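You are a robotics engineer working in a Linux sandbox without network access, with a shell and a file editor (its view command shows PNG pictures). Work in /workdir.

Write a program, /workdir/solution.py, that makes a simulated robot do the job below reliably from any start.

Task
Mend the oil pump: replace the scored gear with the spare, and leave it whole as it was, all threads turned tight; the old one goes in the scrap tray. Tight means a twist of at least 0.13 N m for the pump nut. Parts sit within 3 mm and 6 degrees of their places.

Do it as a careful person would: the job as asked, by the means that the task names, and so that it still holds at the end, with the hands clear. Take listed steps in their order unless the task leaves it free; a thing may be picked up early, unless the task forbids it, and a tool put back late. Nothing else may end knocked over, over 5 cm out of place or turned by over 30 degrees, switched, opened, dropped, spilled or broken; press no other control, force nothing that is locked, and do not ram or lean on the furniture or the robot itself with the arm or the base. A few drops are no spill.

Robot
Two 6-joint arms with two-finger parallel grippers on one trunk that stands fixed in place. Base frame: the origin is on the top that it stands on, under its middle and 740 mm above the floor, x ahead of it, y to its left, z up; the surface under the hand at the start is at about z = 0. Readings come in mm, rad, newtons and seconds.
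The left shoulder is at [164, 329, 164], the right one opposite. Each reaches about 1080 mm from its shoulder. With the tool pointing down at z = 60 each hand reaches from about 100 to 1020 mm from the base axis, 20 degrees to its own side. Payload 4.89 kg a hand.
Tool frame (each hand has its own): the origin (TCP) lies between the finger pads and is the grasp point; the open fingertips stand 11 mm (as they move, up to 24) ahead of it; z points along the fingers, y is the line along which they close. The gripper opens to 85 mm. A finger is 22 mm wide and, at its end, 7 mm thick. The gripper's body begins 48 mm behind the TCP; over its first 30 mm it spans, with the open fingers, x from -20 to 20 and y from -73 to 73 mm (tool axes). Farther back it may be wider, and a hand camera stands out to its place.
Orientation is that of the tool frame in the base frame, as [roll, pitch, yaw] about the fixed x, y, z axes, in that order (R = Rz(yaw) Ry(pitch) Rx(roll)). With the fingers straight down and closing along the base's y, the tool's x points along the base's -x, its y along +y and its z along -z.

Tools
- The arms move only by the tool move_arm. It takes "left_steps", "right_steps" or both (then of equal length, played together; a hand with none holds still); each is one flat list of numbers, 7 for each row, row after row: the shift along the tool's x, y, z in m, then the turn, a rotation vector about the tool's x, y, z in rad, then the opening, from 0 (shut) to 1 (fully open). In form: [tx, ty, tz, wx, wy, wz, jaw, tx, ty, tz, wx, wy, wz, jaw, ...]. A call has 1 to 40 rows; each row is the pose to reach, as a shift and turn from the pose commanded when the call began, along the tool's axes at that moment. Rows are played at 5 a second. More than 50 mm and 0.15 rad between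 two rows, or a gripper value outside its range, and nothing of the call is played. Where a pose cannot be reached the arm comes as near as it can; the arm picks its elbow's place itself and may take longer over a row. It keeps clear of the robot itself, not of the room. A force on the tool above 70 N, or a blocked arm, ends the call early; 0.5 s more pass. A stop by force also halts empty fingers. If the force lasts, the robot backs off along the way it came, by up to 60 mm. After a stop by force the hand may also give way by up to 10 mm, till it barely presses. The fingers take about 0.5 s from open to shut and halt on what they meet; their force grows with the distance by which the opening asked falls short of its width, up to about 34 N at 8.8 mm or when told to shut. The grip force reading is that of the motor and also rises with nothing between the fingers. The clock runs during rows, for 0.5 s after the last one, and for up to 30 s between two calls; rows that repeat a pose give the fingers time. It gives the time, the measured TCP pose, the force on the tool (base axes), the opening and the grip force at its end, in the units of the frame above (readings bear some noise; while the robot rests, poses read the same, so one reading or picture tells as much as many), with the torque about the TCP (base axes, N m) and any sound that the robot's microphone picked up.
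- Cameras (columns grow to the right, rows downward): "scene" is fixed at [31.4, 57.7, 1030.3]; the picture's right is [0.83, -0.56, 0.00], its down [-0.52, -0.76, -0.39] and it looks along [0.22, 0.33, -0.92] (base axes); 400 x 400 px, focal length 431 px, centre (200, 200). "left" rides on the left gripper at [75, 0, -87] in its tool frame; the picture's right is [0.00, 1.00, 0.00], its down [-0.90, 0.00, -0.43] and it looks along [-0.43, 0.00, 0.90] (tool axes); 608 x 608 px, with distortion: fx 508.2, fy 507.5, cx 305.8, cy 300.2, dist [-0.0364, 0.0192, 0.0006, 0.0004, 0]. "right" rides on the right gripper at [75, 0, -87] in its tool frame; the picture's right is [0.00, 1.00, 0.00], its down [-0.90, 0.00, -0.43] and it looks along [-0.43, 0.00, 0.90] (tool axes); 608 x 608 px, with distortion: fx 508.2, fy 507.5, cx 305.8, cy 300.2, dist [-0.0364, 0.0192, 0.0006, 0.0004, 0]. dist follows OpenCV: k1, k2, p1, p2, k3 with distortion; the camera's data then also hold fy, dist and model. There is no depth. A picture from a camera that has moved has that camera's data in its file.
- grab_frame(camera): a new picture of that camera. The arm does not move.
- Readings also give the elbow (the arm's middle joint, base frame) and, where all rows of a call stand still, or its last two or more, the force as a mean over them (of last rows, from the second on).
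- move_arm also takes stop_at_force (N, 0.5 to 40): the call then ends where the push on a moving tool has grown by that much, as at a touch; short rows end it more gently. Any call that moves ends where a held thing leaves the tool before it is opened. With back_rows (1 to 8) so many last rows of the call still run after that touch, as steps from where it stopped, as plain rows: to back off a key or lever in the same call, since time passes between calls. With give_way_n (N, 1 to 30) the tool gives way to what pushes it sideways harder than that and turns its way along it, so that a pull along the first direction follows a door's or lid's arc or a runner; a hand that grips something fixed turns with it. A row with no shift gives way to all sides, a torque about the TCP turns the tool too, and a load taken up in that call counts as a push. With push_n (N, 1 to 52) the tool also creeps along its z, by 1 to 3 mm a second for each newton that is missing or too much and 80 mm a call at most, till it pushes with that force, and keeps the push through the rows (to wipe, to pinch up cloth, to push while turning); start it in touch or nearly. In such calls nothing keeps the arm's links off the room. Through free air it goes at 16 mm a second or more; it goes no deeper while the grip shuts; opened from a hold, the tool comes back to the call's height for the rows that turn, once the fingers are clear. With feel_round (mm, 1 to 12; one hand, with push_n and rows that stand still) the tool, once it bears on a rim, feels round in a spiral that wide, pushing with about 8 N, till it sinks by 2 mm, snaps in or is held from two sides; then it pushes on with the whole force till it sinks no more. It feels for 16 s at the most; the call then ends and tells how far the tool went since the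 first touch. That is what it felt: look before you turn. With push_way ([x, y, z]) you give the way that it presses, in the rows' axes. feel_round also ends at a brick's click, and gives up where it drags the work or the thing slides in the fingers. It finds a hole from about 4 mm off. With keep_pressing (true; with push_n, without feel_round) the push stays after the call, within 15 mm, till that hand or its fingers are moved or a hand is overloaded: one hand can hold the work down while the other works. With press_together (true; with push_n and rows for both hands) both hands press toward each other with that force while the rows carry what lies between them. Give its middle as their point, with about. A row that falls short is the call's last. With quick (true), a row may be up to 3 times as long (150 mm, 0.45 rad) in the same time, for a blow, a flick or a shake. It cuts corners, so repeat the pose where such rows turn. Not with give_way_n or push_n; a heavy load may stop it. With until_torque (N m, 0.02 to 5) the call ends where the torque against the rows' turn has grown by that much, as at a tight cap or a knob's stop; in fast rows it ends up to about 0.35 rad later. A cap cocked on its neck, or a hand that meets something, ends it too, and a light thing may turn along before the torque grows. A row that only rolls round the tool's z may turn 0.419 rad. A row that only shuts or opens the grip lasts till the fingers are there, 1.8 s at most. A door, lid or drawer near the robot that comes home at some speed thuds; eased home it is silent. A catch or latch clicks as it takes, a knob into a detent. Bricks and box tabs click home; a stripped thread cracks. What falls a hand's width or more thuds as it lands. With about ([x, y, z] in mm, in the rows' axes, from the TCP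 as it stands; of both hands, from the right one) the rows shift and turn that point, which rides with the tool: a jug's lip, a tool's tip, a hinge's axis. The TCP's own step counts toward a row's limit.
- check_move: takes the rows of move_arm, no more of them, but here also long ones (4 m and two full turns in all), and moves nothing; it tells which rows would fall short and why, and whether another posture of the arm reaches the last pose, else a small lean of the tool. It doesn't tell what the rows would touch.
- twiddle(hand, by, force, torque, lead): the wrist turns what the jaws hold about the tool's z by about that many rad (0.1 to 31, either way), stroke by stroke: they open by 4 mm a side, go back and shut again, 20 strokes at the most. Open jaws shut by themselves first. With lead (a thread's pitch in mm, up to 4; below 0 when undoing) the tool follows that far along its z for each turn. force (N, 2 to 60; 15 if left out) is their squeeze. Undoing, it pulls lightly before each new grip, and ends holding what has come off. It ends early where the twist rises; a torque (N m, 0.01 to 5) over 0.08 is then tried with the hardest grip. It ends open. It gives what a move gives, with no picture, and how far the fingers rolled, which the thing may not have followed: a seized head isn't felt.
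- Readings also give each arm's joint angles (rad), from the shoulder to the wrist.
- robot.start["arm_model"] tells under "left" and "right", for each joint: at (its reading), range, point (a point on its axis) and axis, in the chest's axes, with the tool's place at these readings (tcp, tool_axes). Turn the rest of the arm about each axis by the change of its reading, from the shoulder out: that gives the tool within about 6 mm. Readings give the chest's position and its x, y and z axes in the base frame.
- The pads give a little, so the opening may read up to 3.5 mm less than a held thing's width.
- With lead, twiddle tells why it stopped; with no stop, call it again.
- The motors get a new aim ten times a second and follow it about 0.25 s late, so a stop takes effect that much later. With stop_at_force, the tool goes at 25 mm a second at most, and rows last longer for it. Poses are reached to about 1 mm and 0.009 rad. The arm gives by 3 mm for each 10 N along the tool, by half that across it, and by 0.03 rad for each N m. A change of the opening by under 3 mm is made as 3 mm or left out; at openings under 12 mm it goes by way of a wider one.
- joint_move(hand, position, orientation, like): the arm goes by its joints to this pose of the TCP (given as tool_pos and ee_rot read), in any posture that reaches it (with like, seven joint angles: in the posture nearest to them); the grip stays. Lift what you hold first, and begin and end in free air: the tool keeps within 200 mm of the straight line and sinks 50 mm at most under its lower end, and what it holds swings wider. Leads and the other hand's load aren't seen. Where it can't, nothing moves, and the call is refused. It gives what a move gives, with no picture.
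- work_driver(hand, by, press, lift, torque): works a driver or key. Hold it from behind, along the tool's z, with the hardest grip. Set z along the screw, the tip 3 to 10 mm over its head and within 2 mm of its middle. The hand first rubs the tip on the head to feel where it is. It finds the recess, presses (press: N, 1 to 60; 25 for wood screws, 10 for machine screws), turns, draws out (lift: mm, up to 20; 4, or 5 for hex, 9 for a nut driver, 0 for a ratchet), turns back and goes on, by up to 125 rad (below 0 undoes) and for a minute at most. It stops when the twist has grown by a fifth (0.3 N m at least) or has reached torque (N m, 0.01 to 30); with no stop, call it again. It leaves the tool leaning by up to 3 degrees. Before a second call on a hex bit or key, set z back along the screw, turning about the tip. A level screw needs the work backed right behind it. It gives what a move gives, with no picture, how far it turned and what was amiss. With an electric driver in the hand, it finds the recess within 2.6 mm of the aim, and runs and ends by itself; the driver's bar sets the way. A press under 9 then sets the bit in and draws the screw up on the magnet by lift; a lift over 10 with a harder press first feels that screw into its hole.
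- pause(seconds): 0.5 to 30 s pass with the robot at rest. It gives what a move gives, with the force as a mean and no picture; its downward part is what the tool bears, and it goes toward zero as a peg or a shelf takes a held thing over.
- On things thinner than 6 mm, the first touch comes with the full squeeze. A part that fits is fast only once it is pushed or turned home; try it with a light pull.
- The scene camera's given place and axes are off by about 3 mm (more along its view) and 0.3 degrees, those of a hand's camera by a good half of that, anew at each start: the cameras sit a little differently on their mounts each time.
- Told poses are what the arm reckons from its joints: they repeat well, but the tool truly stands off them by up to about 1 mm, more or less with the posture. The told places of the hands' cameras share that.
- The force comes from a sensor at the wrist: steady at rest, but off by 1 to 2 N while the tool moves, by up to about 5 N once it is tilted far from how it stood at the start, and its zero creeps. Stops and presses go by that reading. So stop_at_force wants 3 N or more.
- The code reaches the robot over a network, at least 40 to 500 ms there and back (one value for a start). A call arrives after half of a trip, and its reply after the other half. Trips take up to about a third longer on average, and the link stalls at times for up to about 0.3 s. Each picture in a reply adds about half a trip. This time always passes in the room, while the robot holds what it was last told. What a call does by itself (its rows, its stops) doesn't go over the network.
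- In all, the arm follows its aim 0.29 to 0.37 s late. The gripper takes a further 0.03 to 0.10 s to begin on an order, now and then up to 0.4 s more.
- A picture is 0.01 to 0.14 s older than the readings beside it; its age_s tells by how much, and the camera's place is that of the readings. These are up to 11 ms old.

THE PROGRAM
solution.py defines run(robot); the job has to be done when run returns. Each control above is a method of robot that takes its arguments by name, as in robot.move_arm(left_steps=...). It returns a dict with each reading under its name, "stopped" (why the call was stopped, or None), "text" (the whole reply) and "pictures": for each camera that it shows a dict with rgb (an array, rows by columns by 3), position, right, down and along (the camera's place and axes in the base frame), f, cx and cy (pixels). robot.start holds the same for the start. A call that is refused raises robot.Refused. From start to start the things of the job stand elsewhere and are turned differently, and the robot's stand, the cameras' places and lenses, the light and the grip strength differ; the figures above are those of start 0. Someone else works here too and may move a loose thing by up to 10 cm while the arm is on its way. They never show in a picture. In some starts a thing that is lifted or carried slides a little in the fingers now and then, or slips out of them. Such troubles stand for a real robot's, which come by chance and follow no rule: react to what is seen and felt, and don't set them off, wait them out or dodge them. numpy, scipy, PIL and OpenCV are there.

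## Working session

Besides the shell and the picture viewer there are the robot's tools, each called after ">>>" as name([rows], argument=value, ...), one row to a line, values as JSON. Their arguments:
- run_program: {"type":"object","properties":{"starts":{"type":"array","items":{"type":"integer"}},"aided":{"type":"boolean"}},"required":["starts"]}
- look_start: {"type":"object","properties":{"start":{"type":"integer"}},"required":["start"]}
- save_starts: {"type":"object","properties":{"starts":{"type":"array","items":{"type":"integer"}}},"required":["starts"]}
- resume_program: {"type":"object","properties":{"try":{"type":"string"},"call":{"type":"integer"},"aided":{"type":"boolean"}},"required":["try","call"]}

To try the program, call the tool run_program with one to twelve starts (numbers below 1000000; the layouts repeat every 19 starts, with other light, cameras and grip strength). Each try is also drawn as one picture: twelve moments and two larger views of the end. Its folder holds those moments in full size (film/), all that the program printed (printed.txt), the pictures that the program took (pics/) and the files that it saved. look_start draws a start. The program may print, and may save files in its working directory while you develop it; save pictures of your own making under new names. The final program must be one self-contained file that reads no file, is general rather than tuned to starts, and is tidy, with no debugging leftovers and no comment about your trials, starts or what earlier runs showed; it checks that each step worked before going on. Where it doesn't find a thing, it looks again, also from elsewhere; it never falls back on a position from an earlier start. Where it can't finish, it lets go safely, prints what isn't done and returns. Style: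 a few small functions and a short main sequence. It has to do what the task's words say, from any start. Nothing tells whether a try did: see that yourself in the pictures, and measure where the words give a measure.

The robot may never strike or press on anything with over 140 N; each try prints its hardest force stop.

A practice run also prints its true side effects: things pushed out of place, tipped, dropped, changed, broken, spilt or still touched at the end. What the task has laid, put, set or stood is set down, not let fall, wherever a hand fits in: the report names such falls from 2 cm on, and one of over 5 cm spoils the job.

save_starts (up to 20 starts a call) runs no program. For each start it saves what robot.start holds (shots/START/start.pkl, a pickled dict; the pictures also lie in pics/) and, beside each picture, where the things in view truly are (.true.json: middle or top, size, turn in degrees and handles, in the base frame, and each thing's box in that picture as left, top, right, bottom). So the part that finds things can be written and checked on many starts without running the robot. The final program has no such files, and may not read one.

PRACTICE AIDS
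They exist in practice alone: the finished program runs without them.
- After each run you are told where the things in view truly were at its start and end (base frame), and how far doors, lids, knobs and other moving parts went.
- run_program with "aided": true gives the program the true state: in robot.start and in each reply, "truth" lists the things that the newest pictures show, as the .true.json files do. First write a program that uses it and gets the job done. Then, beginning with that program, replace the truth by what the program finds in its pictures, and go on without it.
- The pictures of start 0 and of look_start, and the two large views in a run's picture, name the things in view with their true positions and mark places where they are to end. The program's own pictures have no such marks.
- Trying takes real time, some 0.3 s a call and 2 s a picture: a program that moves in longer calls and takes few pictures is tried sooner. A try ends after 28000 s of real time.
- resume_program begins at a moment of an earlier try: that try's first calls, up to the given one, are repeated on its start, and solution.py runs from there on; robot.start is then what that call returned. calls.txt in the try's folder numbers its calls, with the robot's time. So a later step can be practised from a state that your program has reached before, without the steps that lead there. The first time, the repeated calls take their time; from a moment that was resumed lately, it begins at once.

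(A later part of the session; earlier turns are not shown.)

View /workdir/runs/016_start4/film.png

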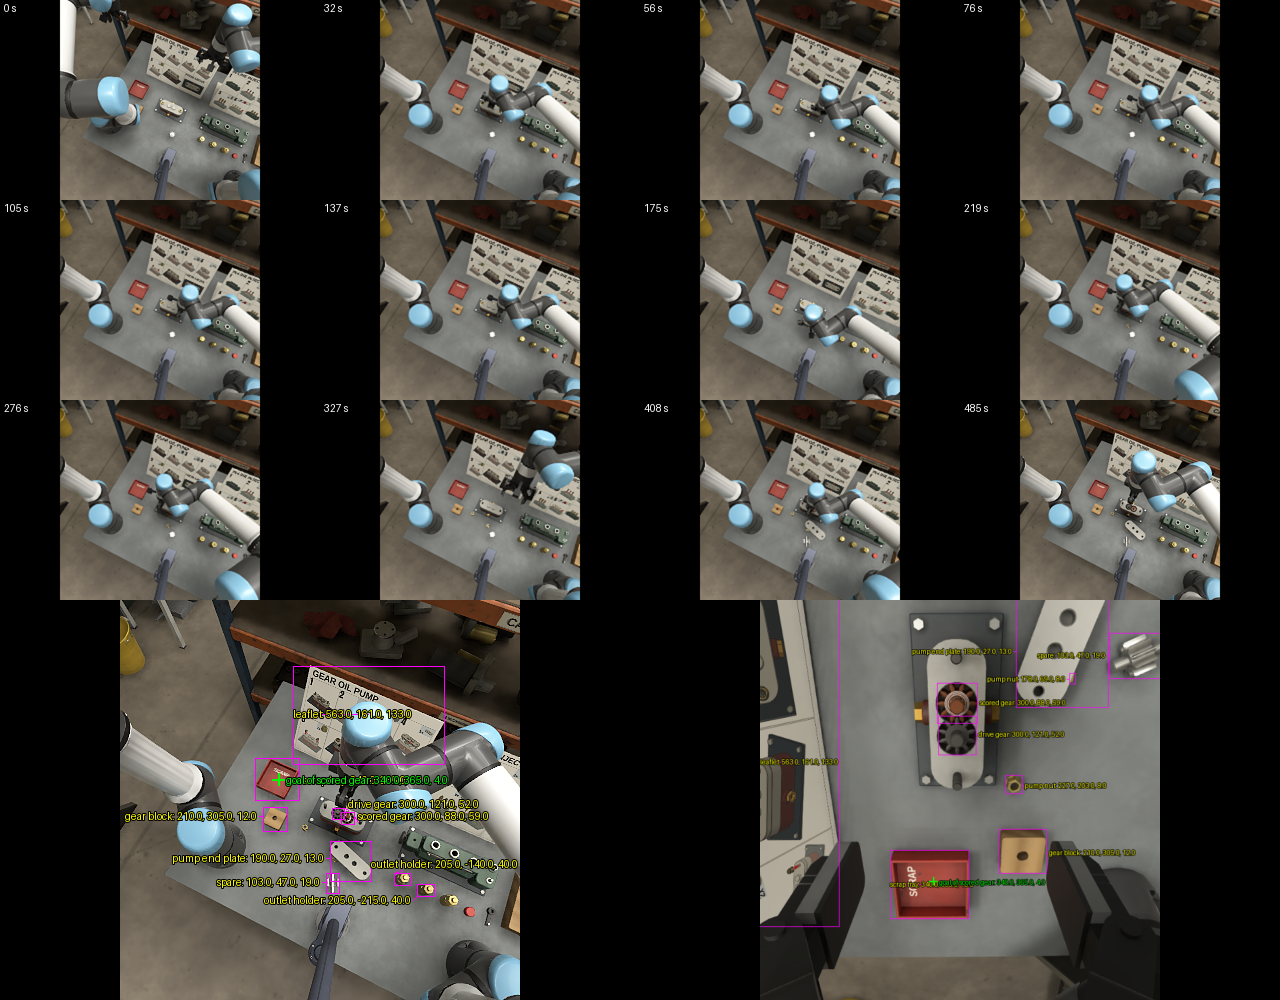

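```bash
cd /workdir; wc -l src/*.py dev/*; cat src/a_head.py src/b_parts.py src/c_vision.py
```

```text
   67 src/a_head.py
  125 src/b_parts.py
  191 src/c_vision.py
  115 src/d_hand.py
  123 src/e_bench.py
  185 src/f_work.py
  259 src/g_steps.py
   64 dev/base.py
    4 dev/build.sh
   20 dev/e1.py
   10 dev/e10.py
   23 dev/e2.py
   12 dev/e3.py
   26 dev/e4.py
   26 dev/e5.py
   27 dev/e6.py
   30 dev/e7.py
   25 dev/e8.py
   25 dev/e9.py
   62 dev/hook.py
   17 dev/mont.py
    5 dev/mounts.pkl
    7 dev/t1.py
   53 dev/t2.py
   16 dev/t3.py
   16 dev/t4.py
   10 dev/t5.py
    8 dev/t6.py
   22 dev/vis.py
   70 dev/vis0.py
 1643 total
"""Mend the gear oil pump: swap the scored gear for the spare and close the pump again.

Lengths are in mm and poses are 4 x 4 matrices in the base frame. The right hand does the work.
Parts are found by laying their edge models over the pictures of that hand's camera.
"""
from contextlib import suppress
from dataclasses import dataclass

import cv2
import numpy as np
from numpy.lib.stride_tricks import sliding_window_view
from scipy import ndimage
from scipy.optimize import least_squares
from scipy.spatial.transform import Rotation

PI = np.pi
inv, norm = np.linalg.inv, np.linalg.norm


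class Failed(Exception):
    """A step did not work."""


# ---------------------------------------------------------------- poses

def shift(x=0.0, y=0.0, z=0.0):
    pose = np.eye(4)
    pose[:3, 3] = x, y, z
    return pose


def turn(x=0.0, y=0.0, z=0.0):
    return turned(Rotation.from_rotvec([x, y, z]))


def turned(rotation):
    pose = np.eye(4)
    pose[:3, :3] = rotation.as_matrix()
    return pose


def nudge(six):
    return shift(*six[:3]) @ turn(*six[3:])


def apply(pose, points):
    return np.asarray(points) @ pose[:3, :3].T + pose[:3, 3]


def place_of(pose):
    return pose[:3, 3].copy()


def heading(pose):
    return np.arctan2(pose[1, 0], pose[0, 0])


def tilt(pose):
    return np.arccos(np.clip(pose[2, 2], -1, 1))


def wrap(angle, period=2 * PI):
    return (angle + period / 2) % period - period / 2


def upright(pose):
    return shift(*place_of(pose)) @ turn(z=heading(pose))


# ---------------------------------------------------------------- the parts' shapes

def polygon(radius, corners, x, y, phase):
    angles = (np.arange(corners) + phase) * 2 * PI / corners
    return np.c_[x + radius * np.cos(angles), y + radius * np.sin(angles)]


def rounded(length, width, radius):
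    """A rectangle with round corners."""
    outline = []
    for k, (sx, sy) in enumerate([(1, 1), (-1, 1), (-1, -1), (1, -1)]):
        for angle in (k + np.linspace(0, 1, 7 if radius else 1)) * PI / 2:
            outline.append((sx * (length / 2 - radius) + radius * np.cos(angle),
                            sy * (width / 2 - radius) + radius * np.sin(angle)))
    return np.array(outline)


def toothed(slim=0.0):
    """The outline of a gear, with a tooth along x."""
    flank = np.array([(12.1, 1.6), (14.8, 2.3), (17.2, 1.6), (19.2, 0.5)]) * (1, 1 - slim)
    tooth = np.vstack([flank * (1, -1), flank[::-1]])
    return np.vstack([tooth @ turn(z=k * TOOTH)[:2, :2].T for k in range(10)])


def lathe(profile, corners=32, x=0.0, y=0.0, phase=0.0):
    return [(polygon(radius, corners, x, y, phase), z) for radius, z in profile]


def prism(outline, low, high):
    return [(outline, low), (outline, high)]


def outward(outline):
    sides = np.roll(outline, -1, 0) - outline
    return sides[:, ::-1] * (1, -1) / norm(sides, axis=1)[:, None]


def rim_edges(piece, spacing):
    """Rows of point, tangent and twice the outward direction, round each outline of a piece."""
    for outline, z in piece:
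        lengths = norm(np.roll(outline, -1, 0) - outline, axis=1)
        ends, normals = np.cumsum(lengths), outward(outline)
        for s in np.arange(spacing / 2, ends[-1], spacing):
            k = np.searchsorted(ends, s)
            along = normals[k, ::-1] * (-1, 1)
            yield [*(outline[k] + along * (s - ends[k] + lengths[k])), z, *along, 0, *normals[k], *normals[k]]


def side_edges(piece, spacing):
    """Rows of point, tangent and both faces' outward directions, up each corner of a piece."""
    for (below, z0), (above, z1) in zip(piece, piece[1:]):
        normals = outward(below)
        for k in range(len(below)):
            line = np.r_[above[k] - below[k], z1 - z0]
            for s in np.arange(spacing / 2, z1 - z0 - 0.5, spacing) / (z1 - z0):
                yield [*(np.r_[below[k], z0] + s * line), *line / norm(line),
                       *normals[k - 1], *normals[k]]


class Shape:
    """Edges and solid of a thing made of pieces and holes, each a stack of (outline, height)."""
    GRAIN = 0.8

    def __init__(self, pieces, holes=(), spacing=2.0):
        corners = np.vstack([np.c_[o, np.full(len(o), z)] for piece in pieces for o, z in piece])
        self.height, self.radius = corners[:, 2].max(), np.hypot(*corners[:, :2].T).max()
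        self.low = corners.min(0) - 3
        self.size = np.ceil((corners.max(0) + 3 - self.low) / self.GRAIN).astype(int)
        self.solid = np.zeros(self.size[::-1], np.uint8)
        edges = []
        for piece, filled in [(piece, 1) for piece in pieces] + [(hole, 0) for hole in holes]:
            self.fill(piece, filled)
            rows = np.array([*rim_edges(piece, spacing), *side_edges(piece, spacing)])
            edges.append(np.c_[rows[:, :6], rows[:, 6:] * (2 * filled - 1)])
        self.points, self.tangents, self.left, self.right = np.split(np.vstack(edges), [3, 6, 8], axis=1)
        bend = (self.left * self.right).sum(1)
        self.smooth = (bend > 0.6) & (np.abs(self.tangents[:, 2]) > 0.1)
        self.clear = self.points + np.c_[0.45 * (self.left + self.right), np.zeros(len(bend))]
        self.cloud = np.vstack([np.argwhere(self.solid[::3, ::3, ::3])[:, ::-1] * 3 * self.GRAIN + self.low,
                                self.points])

    def fill(self, piece, filled):
        heights = self.low[2] + np.arange(self.size[2]) * self.GRAIN
        for (below, z0), (above, z1) in zip(piece, piece[1:]):
            for k in np.flatnonzero((heights >= z0) & (heights < z1)):
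                outline = below + (above - below) * (heights[k] - z0) / (z1 - z0)
                cells = np.round((outline - self.low[:2]) / self.GRAIN * 16).astype(np.int32)
                cv2.fillPoly(self.solid[k], [cells], filled, shift=4)

    def hides(self, points, eye):
        """Whether the solid stands between these points and the eye, all in its own frame."""
        rays = eye - points
        rays /= norm(rays, axis=1)[:, None]
        steps = np.r_[np.arange(1.5, 24, 1.0), np.arange(24, 2 * self.radius + self.height, 2.5)]
        cells = (points[:, None] + rays[:, None] * steps[:, None] - self.low) / self.GRAIN
        cells = (cells + 0.5).astype(int).clip(0, self.size - 1)
        return self.solid[cells[..., 2], cells[..., 1], cells[..., 0]].any(1)

    def shown_from(self, eye, every=1):
        """The numbers of the edge points that show from the eye; smooth corners show only in profile."""
        rays = (eye - self.points)[:, :2]
        profile = (rays * self.left).sum(1) * (rays * self.right).sum(1) <= 0
        shown = np.flatnonzero(profile | ~self.smooth)[::every]
        return shown[~self.hides(self.clear[shown], eye)]


TOOTH, FLAT, PITCH = 2 * PI / 10, 2 * PI / 6, 1.5
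STUD_X, SHAFT_X = 60.0, 16.0
GEAR_Z, PLATE_Z, NUT_Z, THREAD_Z, STUD_Z = 29.8, 71.0, 82.7, 91.8, 100.5

GEAR = Shape([lathe([(5.7, 0), (6.9, 1.2), (6.9, 57.2), (5.7, 58.7)]),
              [(toothed(0.7), 15.5), (toothed(), 17.5), (toothed(), 40.4)]], spacing=1.5)
NUT = Shape([lathe([(10.4, 0), (10.4, 1.9)]), lathe([(9.8, 1.9), (9.8, 14.2), (8.9, 15)], 6, phase=0.5)],
            [lathe([(5.7, 0), (5.7, 15.1)])], spacing=1.2)
PLATE = Shape([[(rounded(150, 56, 24), 0), (rounded(150, 56, 24), 10.7), (rounded(148, 54, 23), 12)]]
              + [lathe([(12, 12), (12, 20.1), (10.5, 21.7)], x=x) for x in (-SHAFT_X, SHAFT_X)],
              [lathe([(5.6, 0), (5.6, 12)], x=x) for x in (-STUD_X, STUD_X)])
BODY = Shape([prism(rounded(200.4, 100.4, 0), 0, 5.8), prism(rounded(150, 56, 24), 5.8, PLATE_Z)]
             + [lathe([(6.2, 5.8), (6.2, 11.5)], 6, x, y) for x in (-90, 90) for y in (-40, 40)]
             + [lathe([(5, PLATE_Z), (5, STUD_Z - 1.3), (3.8, STUD_Z)], x=x) for x in (-STUD_X, STUD_X)],
             [lathe([(20.5, 45), (20.5, PLATE_Z)], x=x) for x in (-SHAFT_X, SHAFT_X)], spacing=3.0)
TRAY = Shape([prism(rounded(109, 109, 0), 0, 26)], [prism(rounded(103, 103, 0), 3.6, 26)], spacing=4.0)
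PORTS = Shape([lathe([(11, 0), (11, 96)], 12)])


# ---------------------------------------------------------------- pictures

BRASS, RUST, RED, GREY = (46, 12, 0.35, 1), (20, 12, 0.4, 1), (2, 12, 0.4, 1), (0, 180, 0, 0.3)


def fingertip(width):
    """How far the fingers stand ahead of the TCP at this opening."""
    return np.interp(width, [17, 25, 40, 60, 85], [24, 23.6, 22.4, 18.5, 10.7])


def finger_blocks(width):
    """Corners of convex blocks, in the tool frame, that enclose the fingers and their links."""
    half, tip = width / 2, fingertip(width)
    pad = [(11.5, y, z) for y in (half - 0.8, half + 8) for z in (tip + 0.7, tip - 40)]
    link = [(9, half + 15, tip - 13), (9, half, tip - 13), (14, half, tip - 40), (14, half + 20, tip - 36),
            (15, half + 45, -48), (20, max(half - 30, 0), -62), (20, 75, -62)]
    return [np.vstack([np.multiply(block, (x, y, 1)) for x in (-1, 1)]) for block in (pad, link) for y in (-1, 1)]


class View:
    """A picture of the hand's camera, freed of distortion and colour cast, with its place."""

    def __init__(self, picture, tool, width, mount, white=None):
        self.lens = np.array([[picture["f"], 0, picture["cx"]], [0, picture["fy"], picture["cy"]], [0, 0, 1]])
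        axes = np.c_[picture["right"], picture["down"], picture["along"]]
        self.pose = shift(*picture["position"]) @ turn(*Rotation.from_matrix(axes).as_rotvec()) @ mount
        rgb = cv2.undistort(picture["rgb"], self.lens, np.array(picture["dist"]))
        self.tool, self.size = tool, np.array(rgb.shape[1::-1])
        self.open = np.pad(np.ones(self.size[::-1] - 10, np.uint8), 5)
        for block in finger_blocks(width):
            outline = cv2.convexHull(self.project(apply(tool, block)).round().astype(np.int32))
            cv2.fillConvexPoly(self.open, outline, 0)
        self.white = np.median(rgb[self.open > 0], axis=0) if white is None else white
        self.image = cv2.GaussianBlur((rgb * (100 / self.white)).astype(np.float32), (0, 0), 0.7)
        self.grains = {}

    def project(self, points, pose=None):
        rays = apply(inv(self.pose if pose is None else pose), points) @ self.lens.T
        return rays[..., :2] / np.maximum(rays[..., 2:], 1)

    def ground(self, pixel, z):
        """The point at this height that a pixel shows."""
        ray = self.pose[:3, :3] @ inv(self.lens) @ np.r_[pixel, 1]
        return place_of(self.pose) + ray * (z - self.pose[2, 3]) / ray[2]

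    def sees(self, pixels):
        cells = pixels.round().astype(int).clip(0, self.size - 1)
        return self.open[cells[..., 1], cells[..., 0]] > 0

    def tinted(self, tint):
        """Where the picture has a tint: hue, its tolerance, least and greatest saturation."""
        hue, saturation, _ = cv2.split(cv2.cvtColor(cv2.blur(self.image, (3, 3)), cv2.COLOR_RGB2HSV))
        return (np.abs(wrap(hue - tint[0], 360)) <= tint[1]) & (saturation >= tint[2]) & (saturation <= tint[3])

    def bare(self):
        """Where the picture shows the bare bench: wide stretches of smooth grey."""
        smooth = cv2.GaussianBlur(self.image, (0, 0), 1.2)
        mean = smooth.mean(2)
        plain = (np.hypot(*np.gradient(mean)) < 0.018 * mean + 0.4) & (np.ptp(smooth, axis=2) < 0.13 * mean)
        plain = ndimage.binary_opening(plain & (mean > 40) & (self.open > 0), iterations=2)
        labels = ndimage.label(plain)[0]
        return plain & (np.bincount(labels.ravel())[labels] > 0.025 * plain.size)

    def grain(self, scale, tint):
        """Edges near a tint as complex numbers of twice their normal's angle, near 1 in size where clear."""
        if (scale, tint) not in self.grains:
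            image, near = (cv2.resize(layer.astype(np.float32), None, fx=scale, fy=scale,
                                      interpolation=cv2.INTER_AREA) for layer in (self.image, self.tinted(tint)))
            slope = cv2.Sobel(image, -1, 1, 0) + 1j * cv2.Sobel(image, -1, 0, 1)
            square = ndimage.gaussian_filter((slope ** 2).sum(2), 0.8)
            power = ndimage.gaussian_filter((np.abs(slope) ** 2).sum(2), 0.8)
            gate = cv2.dilate(near, np.ones((7, 7))) * cv2.resize(self.open, near.shape[::-1])
            self.grains[scale, tint] = (square * gate / (power + 4 * np.median(power) + 60)).astype(np.complex64)
        return self.grains[scale, tint]

    def edges(self, shape, pose, others=(), every=1):
        """A shape's edge points that face the camera: their places, pixels, normals and lengths there."""
        eye = place_of(self.pose)
        shown = shape.shown_from(apply(inv(pose), eye), every)
        for other, place in others:
            if place is not pose and norm((place - pose)[:2, 3]) < shape.radius + other.radius + 60:
                shown = shown[~other.hides(apply(inv(place) @ pose, shape.clear[shown]), apply(inv(place), eye))]
        points = apply(pose, shape.points[shown])
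        pixels = self.project(points)
        along = self.project(apply(pose, shape.points[shown] + 0.1 * shape.tangents[shown])) - pixels
        lengths = norm(along, axis=1) + 1e-9
        return points, pixels, along[:, ::-1] * (1, -1) / lengths[:, None], lengths

    def match(self, shape, pose, others, reach):
        """For each edge point that shows, the picture's edge nearby: points, pixels, normals, weights."""
        points, pixels, normals, _ = self.edges(shape, pose, others)
        seen = self.sees(pixels)
        points, pixels, normals = points[seen], pixels[seen], normals[seen]
        if not seen.any():
            return points, pixels, normals, np.zeros(0)
        steps, profile = np.arange(-reach - 1, reach + 1.01, 0.5), 0
        for aside in (-1, 0, 1):
            line = (pixels + aside * normals[:, ::-1] * (1, -1))[:, None] + steps[:, None] * normals[:, None]
            profile = profile + cv2.remap(self.image, line.astype(np.float32), None, cv2.INTER_CUBIC) / 3
        slope = norm(profile[:, 2:] - profile[:, :-2], axis=2)
        peak = (slope[:, 1:-1] >= slope[:, :-2]) & (slope[:, 1:-1] > slope[:, 2:])
        best = (peak * np.sqrt(slope[:, 1:-1]) * np.exp(-(steps[2:-2] / reach) ** 2)).argmax(1)
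        before, top, after = (slope[np.arange(len(points)), best + k] for k in range(3))
        offset = steps[best + 2] + 0.25 * (before - after) / np.minimum(before - 2 * top + after, -1e-6)
        weights = (top >= np.maximum(before, after)) * (top > 3) * top / (top + 8)
        return points, pixels + offset.clip(-reach, reach)[:, None] * normals, normals, weights

    def agreement(self, shape, pose, tint, others=()):
        """How well a shape's edges follow those of the picture: 0 by chance, 1 at best."""
        _, pixels, normals, lengths = self.edges(shape, pose, others)
        seen = self.sees(pixels)
        cells = pixels[seen].round().astype(int)
        accord = (self.grain(1, tint)[cells[:, 1], cells[:, 0]] * (normals[seen] @ (1, -1j)) ** 2).real
        return accord @ lengths[seen] / max(lengths[seen].sum(), 0.4 * lengths.sum(), 1e-6)


def fit(views, things, give, others=(), axes=np.eye(4), loose_mount=False, reaches=(6, 4, 2.5, 2)):
    """The motion that lays things, as (shape, pose), on the pictures, and that of the camera on its mount.

    give tells how far they may be off along and about the axes, in mm and rad.
    """
    frame = axes.copy()
    frame[:3, 3] = middle_of(*things[0])
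    give = np.r_[give, [2, 2, 2, 0.004, 0.004, 0.004] if loose_mount else np.zeros(6)]
    free, told = np.eye(12)[give > 0] * give, [view.pose for view in views]

    def motions(x):
        return frame @ nudge((x @ free)[:6]) @ inv(frame), nudge((x @ free)[6:])

    def misses(x, found, soft):
        motion, mount = motions(x)
        gaps = np.concatenate([((view.project(apply(motion, points), pose @ mount) - pixels) * normals).sum(1) * weights
                               for view, pose, points, pixels, normals, weights in found])
        return np.r_[np.sign(gaps) * soft * np.sqrt(np.log1p((gaps / soft) ** 2)), x]

    x = np.zeros(len(free))
    for reach in reaches:
        motion, found = motions(x)[0], []
        moved = [(shape, motion @ pose) for shape, pose in things]
        for view, pose in zip(views, told):
            for thing in moved:
                points, *rest = view.match(*thing, [*moved, *others], reach)
                found.append((view, pose, apply(inv(motion), points), *rest))
        x = least_squares(misses, x, args=(found, reach / 4), max_nfev=20).x
        for view, pose in zip(views, told):
            view.pose = pose @ motions(x)[1]
    return motions(x)


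def middle_of(shape, pose):
    return apply(pose, (0, 0, shape.height / 2))


def probe(view, shape, pose, windows, scale):
    """Slide a shape across a window of the picture; gives the best score and the pose there."""
    points, pixels, normals, lengths = view.edges(shape, pose, every=1 + len(shape.points) // 700)
    reach = windows.shape[-1] // 2
    cells = ((pixels + 0.5) * scale - 0.5).round().astype(int) + reach + 1
    cells = cells.clip(0, np.array(windows.shape[1::-1]) - 1)
    weights = (lengths * (normals @ (1, -1j)) ** 2 / lengths.sum()).astype(np.complex64)
    scores = np.tensordot(weights, windows[cells[:, 1], cells[:, 0]], 1).real
    step = (np.array(np.unravel_index(scores.argmax(), scores.shape))[::-1] - reach) / scale
    centre = lengths @ points / lengths.sum()
    return scores.max(), shift(*(view.ground(view.project(centre) + step, centre[2]) - centre)) @ pose


def search(view, shape, tint, rests, allowed, count=4):
    """The likeliest poses of a shape in a picture, among rests shifted to where allowed(pose) holds."""
    z = middle_of(shape, rests[0])[2]
    distance = norm(view.ground(view.size / 2, z) - place_of(view.pose))
    scale = min(1, round(24 * distance / view.lens[0, 0] / shape.radius, 2))
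    grain = view.grain(scale, tint)
    wide, narrow = (sliding_window_view(np.pad(grain, 2 * reach + 1), (2 * reach + 1,) * 2) for reach in (18, 5))
    busy = cv2.dilate(cv2.blur(np.abs(grain), (30, 30)), np.ones((36, 36))) > 0.12
    found = []
    for row in range(14, grain.shape[0], 32):
        for column in range(14, grain.shape[1], 32):
            tile = shift(*view.ground(np.array([column, row]) / scale, z)[:2])
            if busy[row, column] and allowed(tile @ rests[0], 24 * distance / view.lens[0, 0] / scale):
                found += [probe(view, shape, tile @ rest, wide, scale) for rest in rests]
    distinct = []
    for _, pose in sorted(found, key=lambda hit: -hit[0]):
        middle = middle_of(shape, pose)
        if len(distinct) < 2 * count and allowed(pose, 0) and all(
                norm(middle - other) > 0.6 * shape.radius for other in distinct):
            distinct.append(middle)
    found = [max((probe(view, shape, shift(*middle[:2]) @ rest, narrow, scale) for rest in rests),
                 key=lambda hit: hit[0]) for middle in distinct]
    return sorted(found, key=lambda hit: -hit[0])[:count]
```

```bash
cd /workdir; cat src/d_hand.py src/e_bench.py
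```

```text
# ---------------------------------------------------------------- the arm

OPEN, SHUT = 85.0, 0.0
DOWN = turn(y=PI)
Z, YAW, LEAN = np.eye(6)[2:5]


def pose_of(stance):
    """A stance is x, y, z, yaw, lean and tip of the tool; with no lean and tip the fingers point down."""
    return shift(*stance[:3]) @ turned(Rotation.from_euler("ZYX", stance[3:])) @ DOWN


def stance_of(pose, near):
    """The stance of a tool pose, with its yaw within half a turn of near."""
    yaw, lean, tip = Rotation.from_matrix((pose @ DOWN)[:3, :3]).as_euler("ZYX")
    return np.r_[place_of(pose), near + wrap(yaw - near), lean, tip]


def between(start, end, step, swing=0.14):
    """The stances from start to end, a row apart; a plain roll takes longer rows."""
    gap = end - start
    if norm(gap[:3]) < 3 and norm(gap[4:]) < 0.02:
        swing = max(swing, 0.39)
    count = int(max(1, np.ceil(norm(gap[:3]) / step), np.ceil(norm(gap[3:]) / swing)))
    return list(np.linspace(start, end, count + 1)[1:])


def hand_points(width):
    """Points on the underside of fingers, body, camera and wrist, in the tool frame."""
    half, tip = width / 2, fingertip(width)
    plates = [(-11, 11, half + 1, half + 7, tip), (-9, 9, half + 7, half + 15, tip - 14),
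              (-14, 14, half + 15, half + 25, tip - 40), (-20, 20, 0, 73, -48), (-40, 105, 0, 26, -68),
              (-50, 50, 0, 50, -170)]
    return np.array([(x, y * side, z) for x0, x1, y0, y1, z in plates for side in (-1, 1)
                     for x in np.linspace(x0, x1, 2 + int((x1 - x0) / 7))
                     for y in np.linspace(y0, y1, 2 + int((y1 - y0) / 7))])


class Hand:
    """One arm: where it is, where it was told to be, and what it carries."""

    def __init__(self, robot, side):
        self.robot, self.side = robot, side
        self.read(robot.start)
        self.aim, self.jaw = self.stance, OPEN
        self.held = self.grip = self.white = None
        self.mount = np.eye(4)

    def read(self, reply):
        joints = reply[self.side + "_joint angles"]
        self.pose = shift(*reply[self.side + "_tool_pos"]) @ turned(
            Rotation.from_euler("xyz", reply[self.side + "_ee_rot"]))
        self.stance = stance_of(self.pose, joints[0] - joints[6])
        self.mid_yaw = joints[0]
        self.width = reply[self.side + "_gripper_width"]
        self.push = reply[self.side + "_force"][2]
        self.stopped = reply["stopped"] or ""

    def rows(self, stances):
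        steps = [inv(pose_of(self.aim)) @ pose_of(stance) for stance in stances]
        return {self.side + "_steps": [
            float(value) for step in steps
            for value in (*step[:3, 3] / 1000, *Rotation.from_matrix(step[:3, :3]).as_rotvec(), self.jaw / OPEN)]}

    def reaches(self, *way):
        """Whether the arm can go through these stances."""
        stances = [s for a, b in zip([self.aim, *way], way) for s in between(a, b, 120, 0.6)]
        return "short" not in self.robot.check_move(**self.rows(stances[:40]))["text"]

    def go(self, *way, step=42, **stops):
        """Move through these stances; tells whether one of the stops asked for ended the move."""
        stances = [s for a, b in zip([self.aim, *way], way) for s in between(a, b, step)]
        for k in range(0, len(stances), 40):
            reply = self.robot.move_arm(**self.rows(stances[k:k + 40]), **stops)
            self.read(reply)
            short = "out of reach" in reply["text"]
            self.aim = self.stance if self.stopped or short else stances[k:k + 40][-1]
            if self.held and ("left the tool" in self.stopped or self.width < self.held.width / 2):
                raise Failed(f"the {self.held.name} slipped out of the fingers")
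            if short or (self.stopped and not (stops and "asked" in self.stopped)):
                raise Failed("the arm did not get there: " + (self.stopped or "out of reach"))
            if self.stopped:
                return True
        return False

    def set_jaw(self, jaw):
        self.jaw = jaw
        self.go(self.aim, self.aim)

    def let_go(self, jaw):
        self.held = None
        self.set_jaw(jaw)

    def twiddle(self, **options):
        self.held = None
        self.read(self.robot.twiddle(hand=self.side, **options))
        self.aim, self.jaw = self.stance, self.width

    def look(self):
        """Take a picture; the hand has to be at rest in free air."""
        reply = self.robot.grab_frame(camera=self.side)
        view = View(reply["pictures"][self.side], self.pose, self.width, self.mount, self.white)
        self.aim, self.white = self.stance, view.white
        return view


def park(hand):
    """Swing the left arm out to its side, away from the work."""
    base = np.array([60.0, 420.0])
    arm = hand.aim[:2] - base
    start = np.arctan2(arm[1], arm[0])
    hand.go(*[np.r_[base + radius * np.array([np.cos(angle), np.sin(angle)]), 420, hand.aim[3] + angle - start, 0, 0]
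              for radius, angle in np.linspace((norm(arm), start), (560, 2.1), 13)])


# ---------------------------------------------------------------- what is known of the bench

@dataclass(eq=False)
class Part:
    name: str
    shape: Shape
    tint: tuple
    period: float = 2 * PI  # the turn about its axis after which it looks the same
    grasp_z: float = 0.0    # the TCP's height over its foot when it is held
    width: float = 0.0      # its width between the fingers
    pose: np.ndarray = None

    def middle(self):
        return middle_of(self.shape, self.pose)

    def spins(self, pose):
        """The pose, turned about the part's axis in every way that looks different."""
        count = round(self.period / 0.1)
        return [pose @ turn(z=wrap(k * self.period / count, self.period)) for k in range(count)]

    def rests(self, z, fallen):
        """The poses in which it can rest on a level of this height, with its middle over the origin."""
        centred = shift(z=-self.shape.height / 2)
        if not fallen:
            return self.spins(shift(z=z))
        rests = [] if self.shape is GEAR else self.spins(shift(z=z + self.shape.height / 2) @ turn(x=PI) @ centred)
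        if self.shape in LYING:
            height, slope, roll = LYING[self.shape]
            rests += [shift(z=z + height) @ turn(z=yaw) @ turn(y=slope) @ turn(z=roll) @ centred
                      for yaw in np.arange(48) * PI / 24]
        return rests


LYING = {GEAR: (18.4, PI / 2, TOOTH / 2), NUT: (9.5, PI / 2 + 0.15, 0)}


class Bench:
    """The parts, and maps of where the bench is bare and how high things stand on it."""
    CELL, CORNER, SIZE = 3.0, np.array([-150.0, -450.0]), np.array([300, 360])

    def __init__(self):
        self.body, self.ports = Part("pump", BODY, GREY), Part("ports", PORTS, BRASS)
        self.tray = Part("scrap tray", TRAY, RED, PI / 2)
        self.plate = Part("end plate", PLATE, GREY, PI, 21.5, 56)
        self.nuts = [Part(name, NUT, BRASS, FLAT, 28.3, 17) for name in ("first nut", "second nut")]
        self.drive, self.scored, self.spare = (Part(name, GEAR, tint, TOOTH, 68, 14) for name, tint in (
            ("drive gear", GREY), ("scored gear", RUST), ("spare gear", GREY)))
        self.parts = [self.body, self.ports, self.tray, self.plate, *self.nuts, self.drive, self.scored, self.spare]
        self.places = np.moveaxis(np.indices(self.SIZE), 0, 2) * self.CELL + self.CORNER
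        self.bare = np.zeros(self.SIZE, bool)

    def seat(self, x, z):
        """A pose on the pump's long axis."""
        return self.body.pose @ shift(x, 0, z)

    def cells(self, points):
        cells = np.round((points[..., :2] - self.CORNER) / self.CELL).astype(int).clip(0, self.SIZE - 1)
        return cells[..., 0], cells[..., 1]

    def things(self, *without):
        return [(part.shape, part.pose) for part in self.parts if part.pose is not None and part not in without]

    def note_bare(self, views):
        pixels = [view.project(np.dstack([self.places, np.zeros(self.SIZE)])) for view in views]
        for view, spots in zip(views, pixels):
            self.bare &= ~view.sees(spots)
        for view, spots in zip(views, pixels):
            self.bare |= cv2.remap(view.bare().astype(np.uint8), spots.astype(np.float32), None, cv2.INTER_NEAREST) > 0

    def heights(self, *without):
        """How high the known parts stand."""
        heights = np.zeros(self.SIZE)
        for shape, pose in self.things(*without):
            cloud = apply(pose, shape.cloud)
            np.maximum.at(heights, self.cells(cloud), cloud[:, 2])
        return ndimage.grey_closing(heights, 2)

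    def explained(self):
        """Where the bench is bare or a known part stands."""
        return self.bare | ndimage.maximum_filter(self.heights() > 0, 7)

    def dangers(self, *without):
        """Heights to keep over: known parts with a margin, and unknown things, taken to be as high as wide."""
        depth = ndimage.distance_transform_edt(~self.explained()) * self.CELL
        unknown = np.where(depth > self.CELL, np.minimum(20 + 2 * depth, 270), 0)
        return ndimage.maximum_filter(np.maximum(self.heights(*without), unknown), 5)

    def roominess(self, span):
        return ndimage.uniform_filter(self.explained().astype(float), int(span / self.CELL))

    def hiding_places(self, part, z):
        """A test of whether the part can lie somewhere on the level of this height."""
        heights = self.heights(part)
        likely = (np.abs(heights - z) < 8) & (~self.bare | (heights > 0))
        likely &= self.roominess(2 * part.shape.radius + 80) > 0.55
        distance = ndimage.distance_transform_edt(~likely) * self.CELL if likely.any() else np.full(self.SIZE, np.inf)
        return lambda pose, slack: distance[self.cells(middle_of(part.shape, pose))] <= slack + 5

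    def is_twin(self, part, pose):
        """Whether another part of the same shape is known to be at this pose."""
        return any(shape is part.shape and norm(middle_of(shape, place) - middle_of(shape, pose)) < 12
                   for shape, place in self.things(part))

    def free_spots(self, part):
        """Upright poses on the bare bench with room round the part, the nearest first."""
        room = ndimage.distance_transform_edt(ndimage.binary_closing(self.bare) & (self.heights(part) == 0)) * self.CELL
        crowding = 1 - self.roominess(2 * part.shape.radius + 170)
        centres = self.places[::4, ::4][room[::4, ::4] > 35]
        spots = []
        for swing in (0, PI / 2):
            turning = turn(z=heading(self.body.pose) + swing)
            outline = apply(turning, part.shape.points[::8])[:, :2]
            lack = np.maximum(35 - room[self.cells(centres[:, None] + outline)].min(1), 0)
            costs = norm(centres - part.middle()[:2], axis=1) + 600 * crowding[self.cells(centres)] + 12 * lack
            spots += [(cost + 40 * swing, shift(*centre) @ turning)
                      for cost, centre in zip(costs[lack < 18], centres[lack < 18])]
        distinct = []
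        for _, spot in sorted(spots, key=lambda hit: hit[0]):
            if len(distinct) < 6 and all(norm(place_of(spot - other)) > 30 for other in distinct):
                distinct.append(spot)
        return distinct
```

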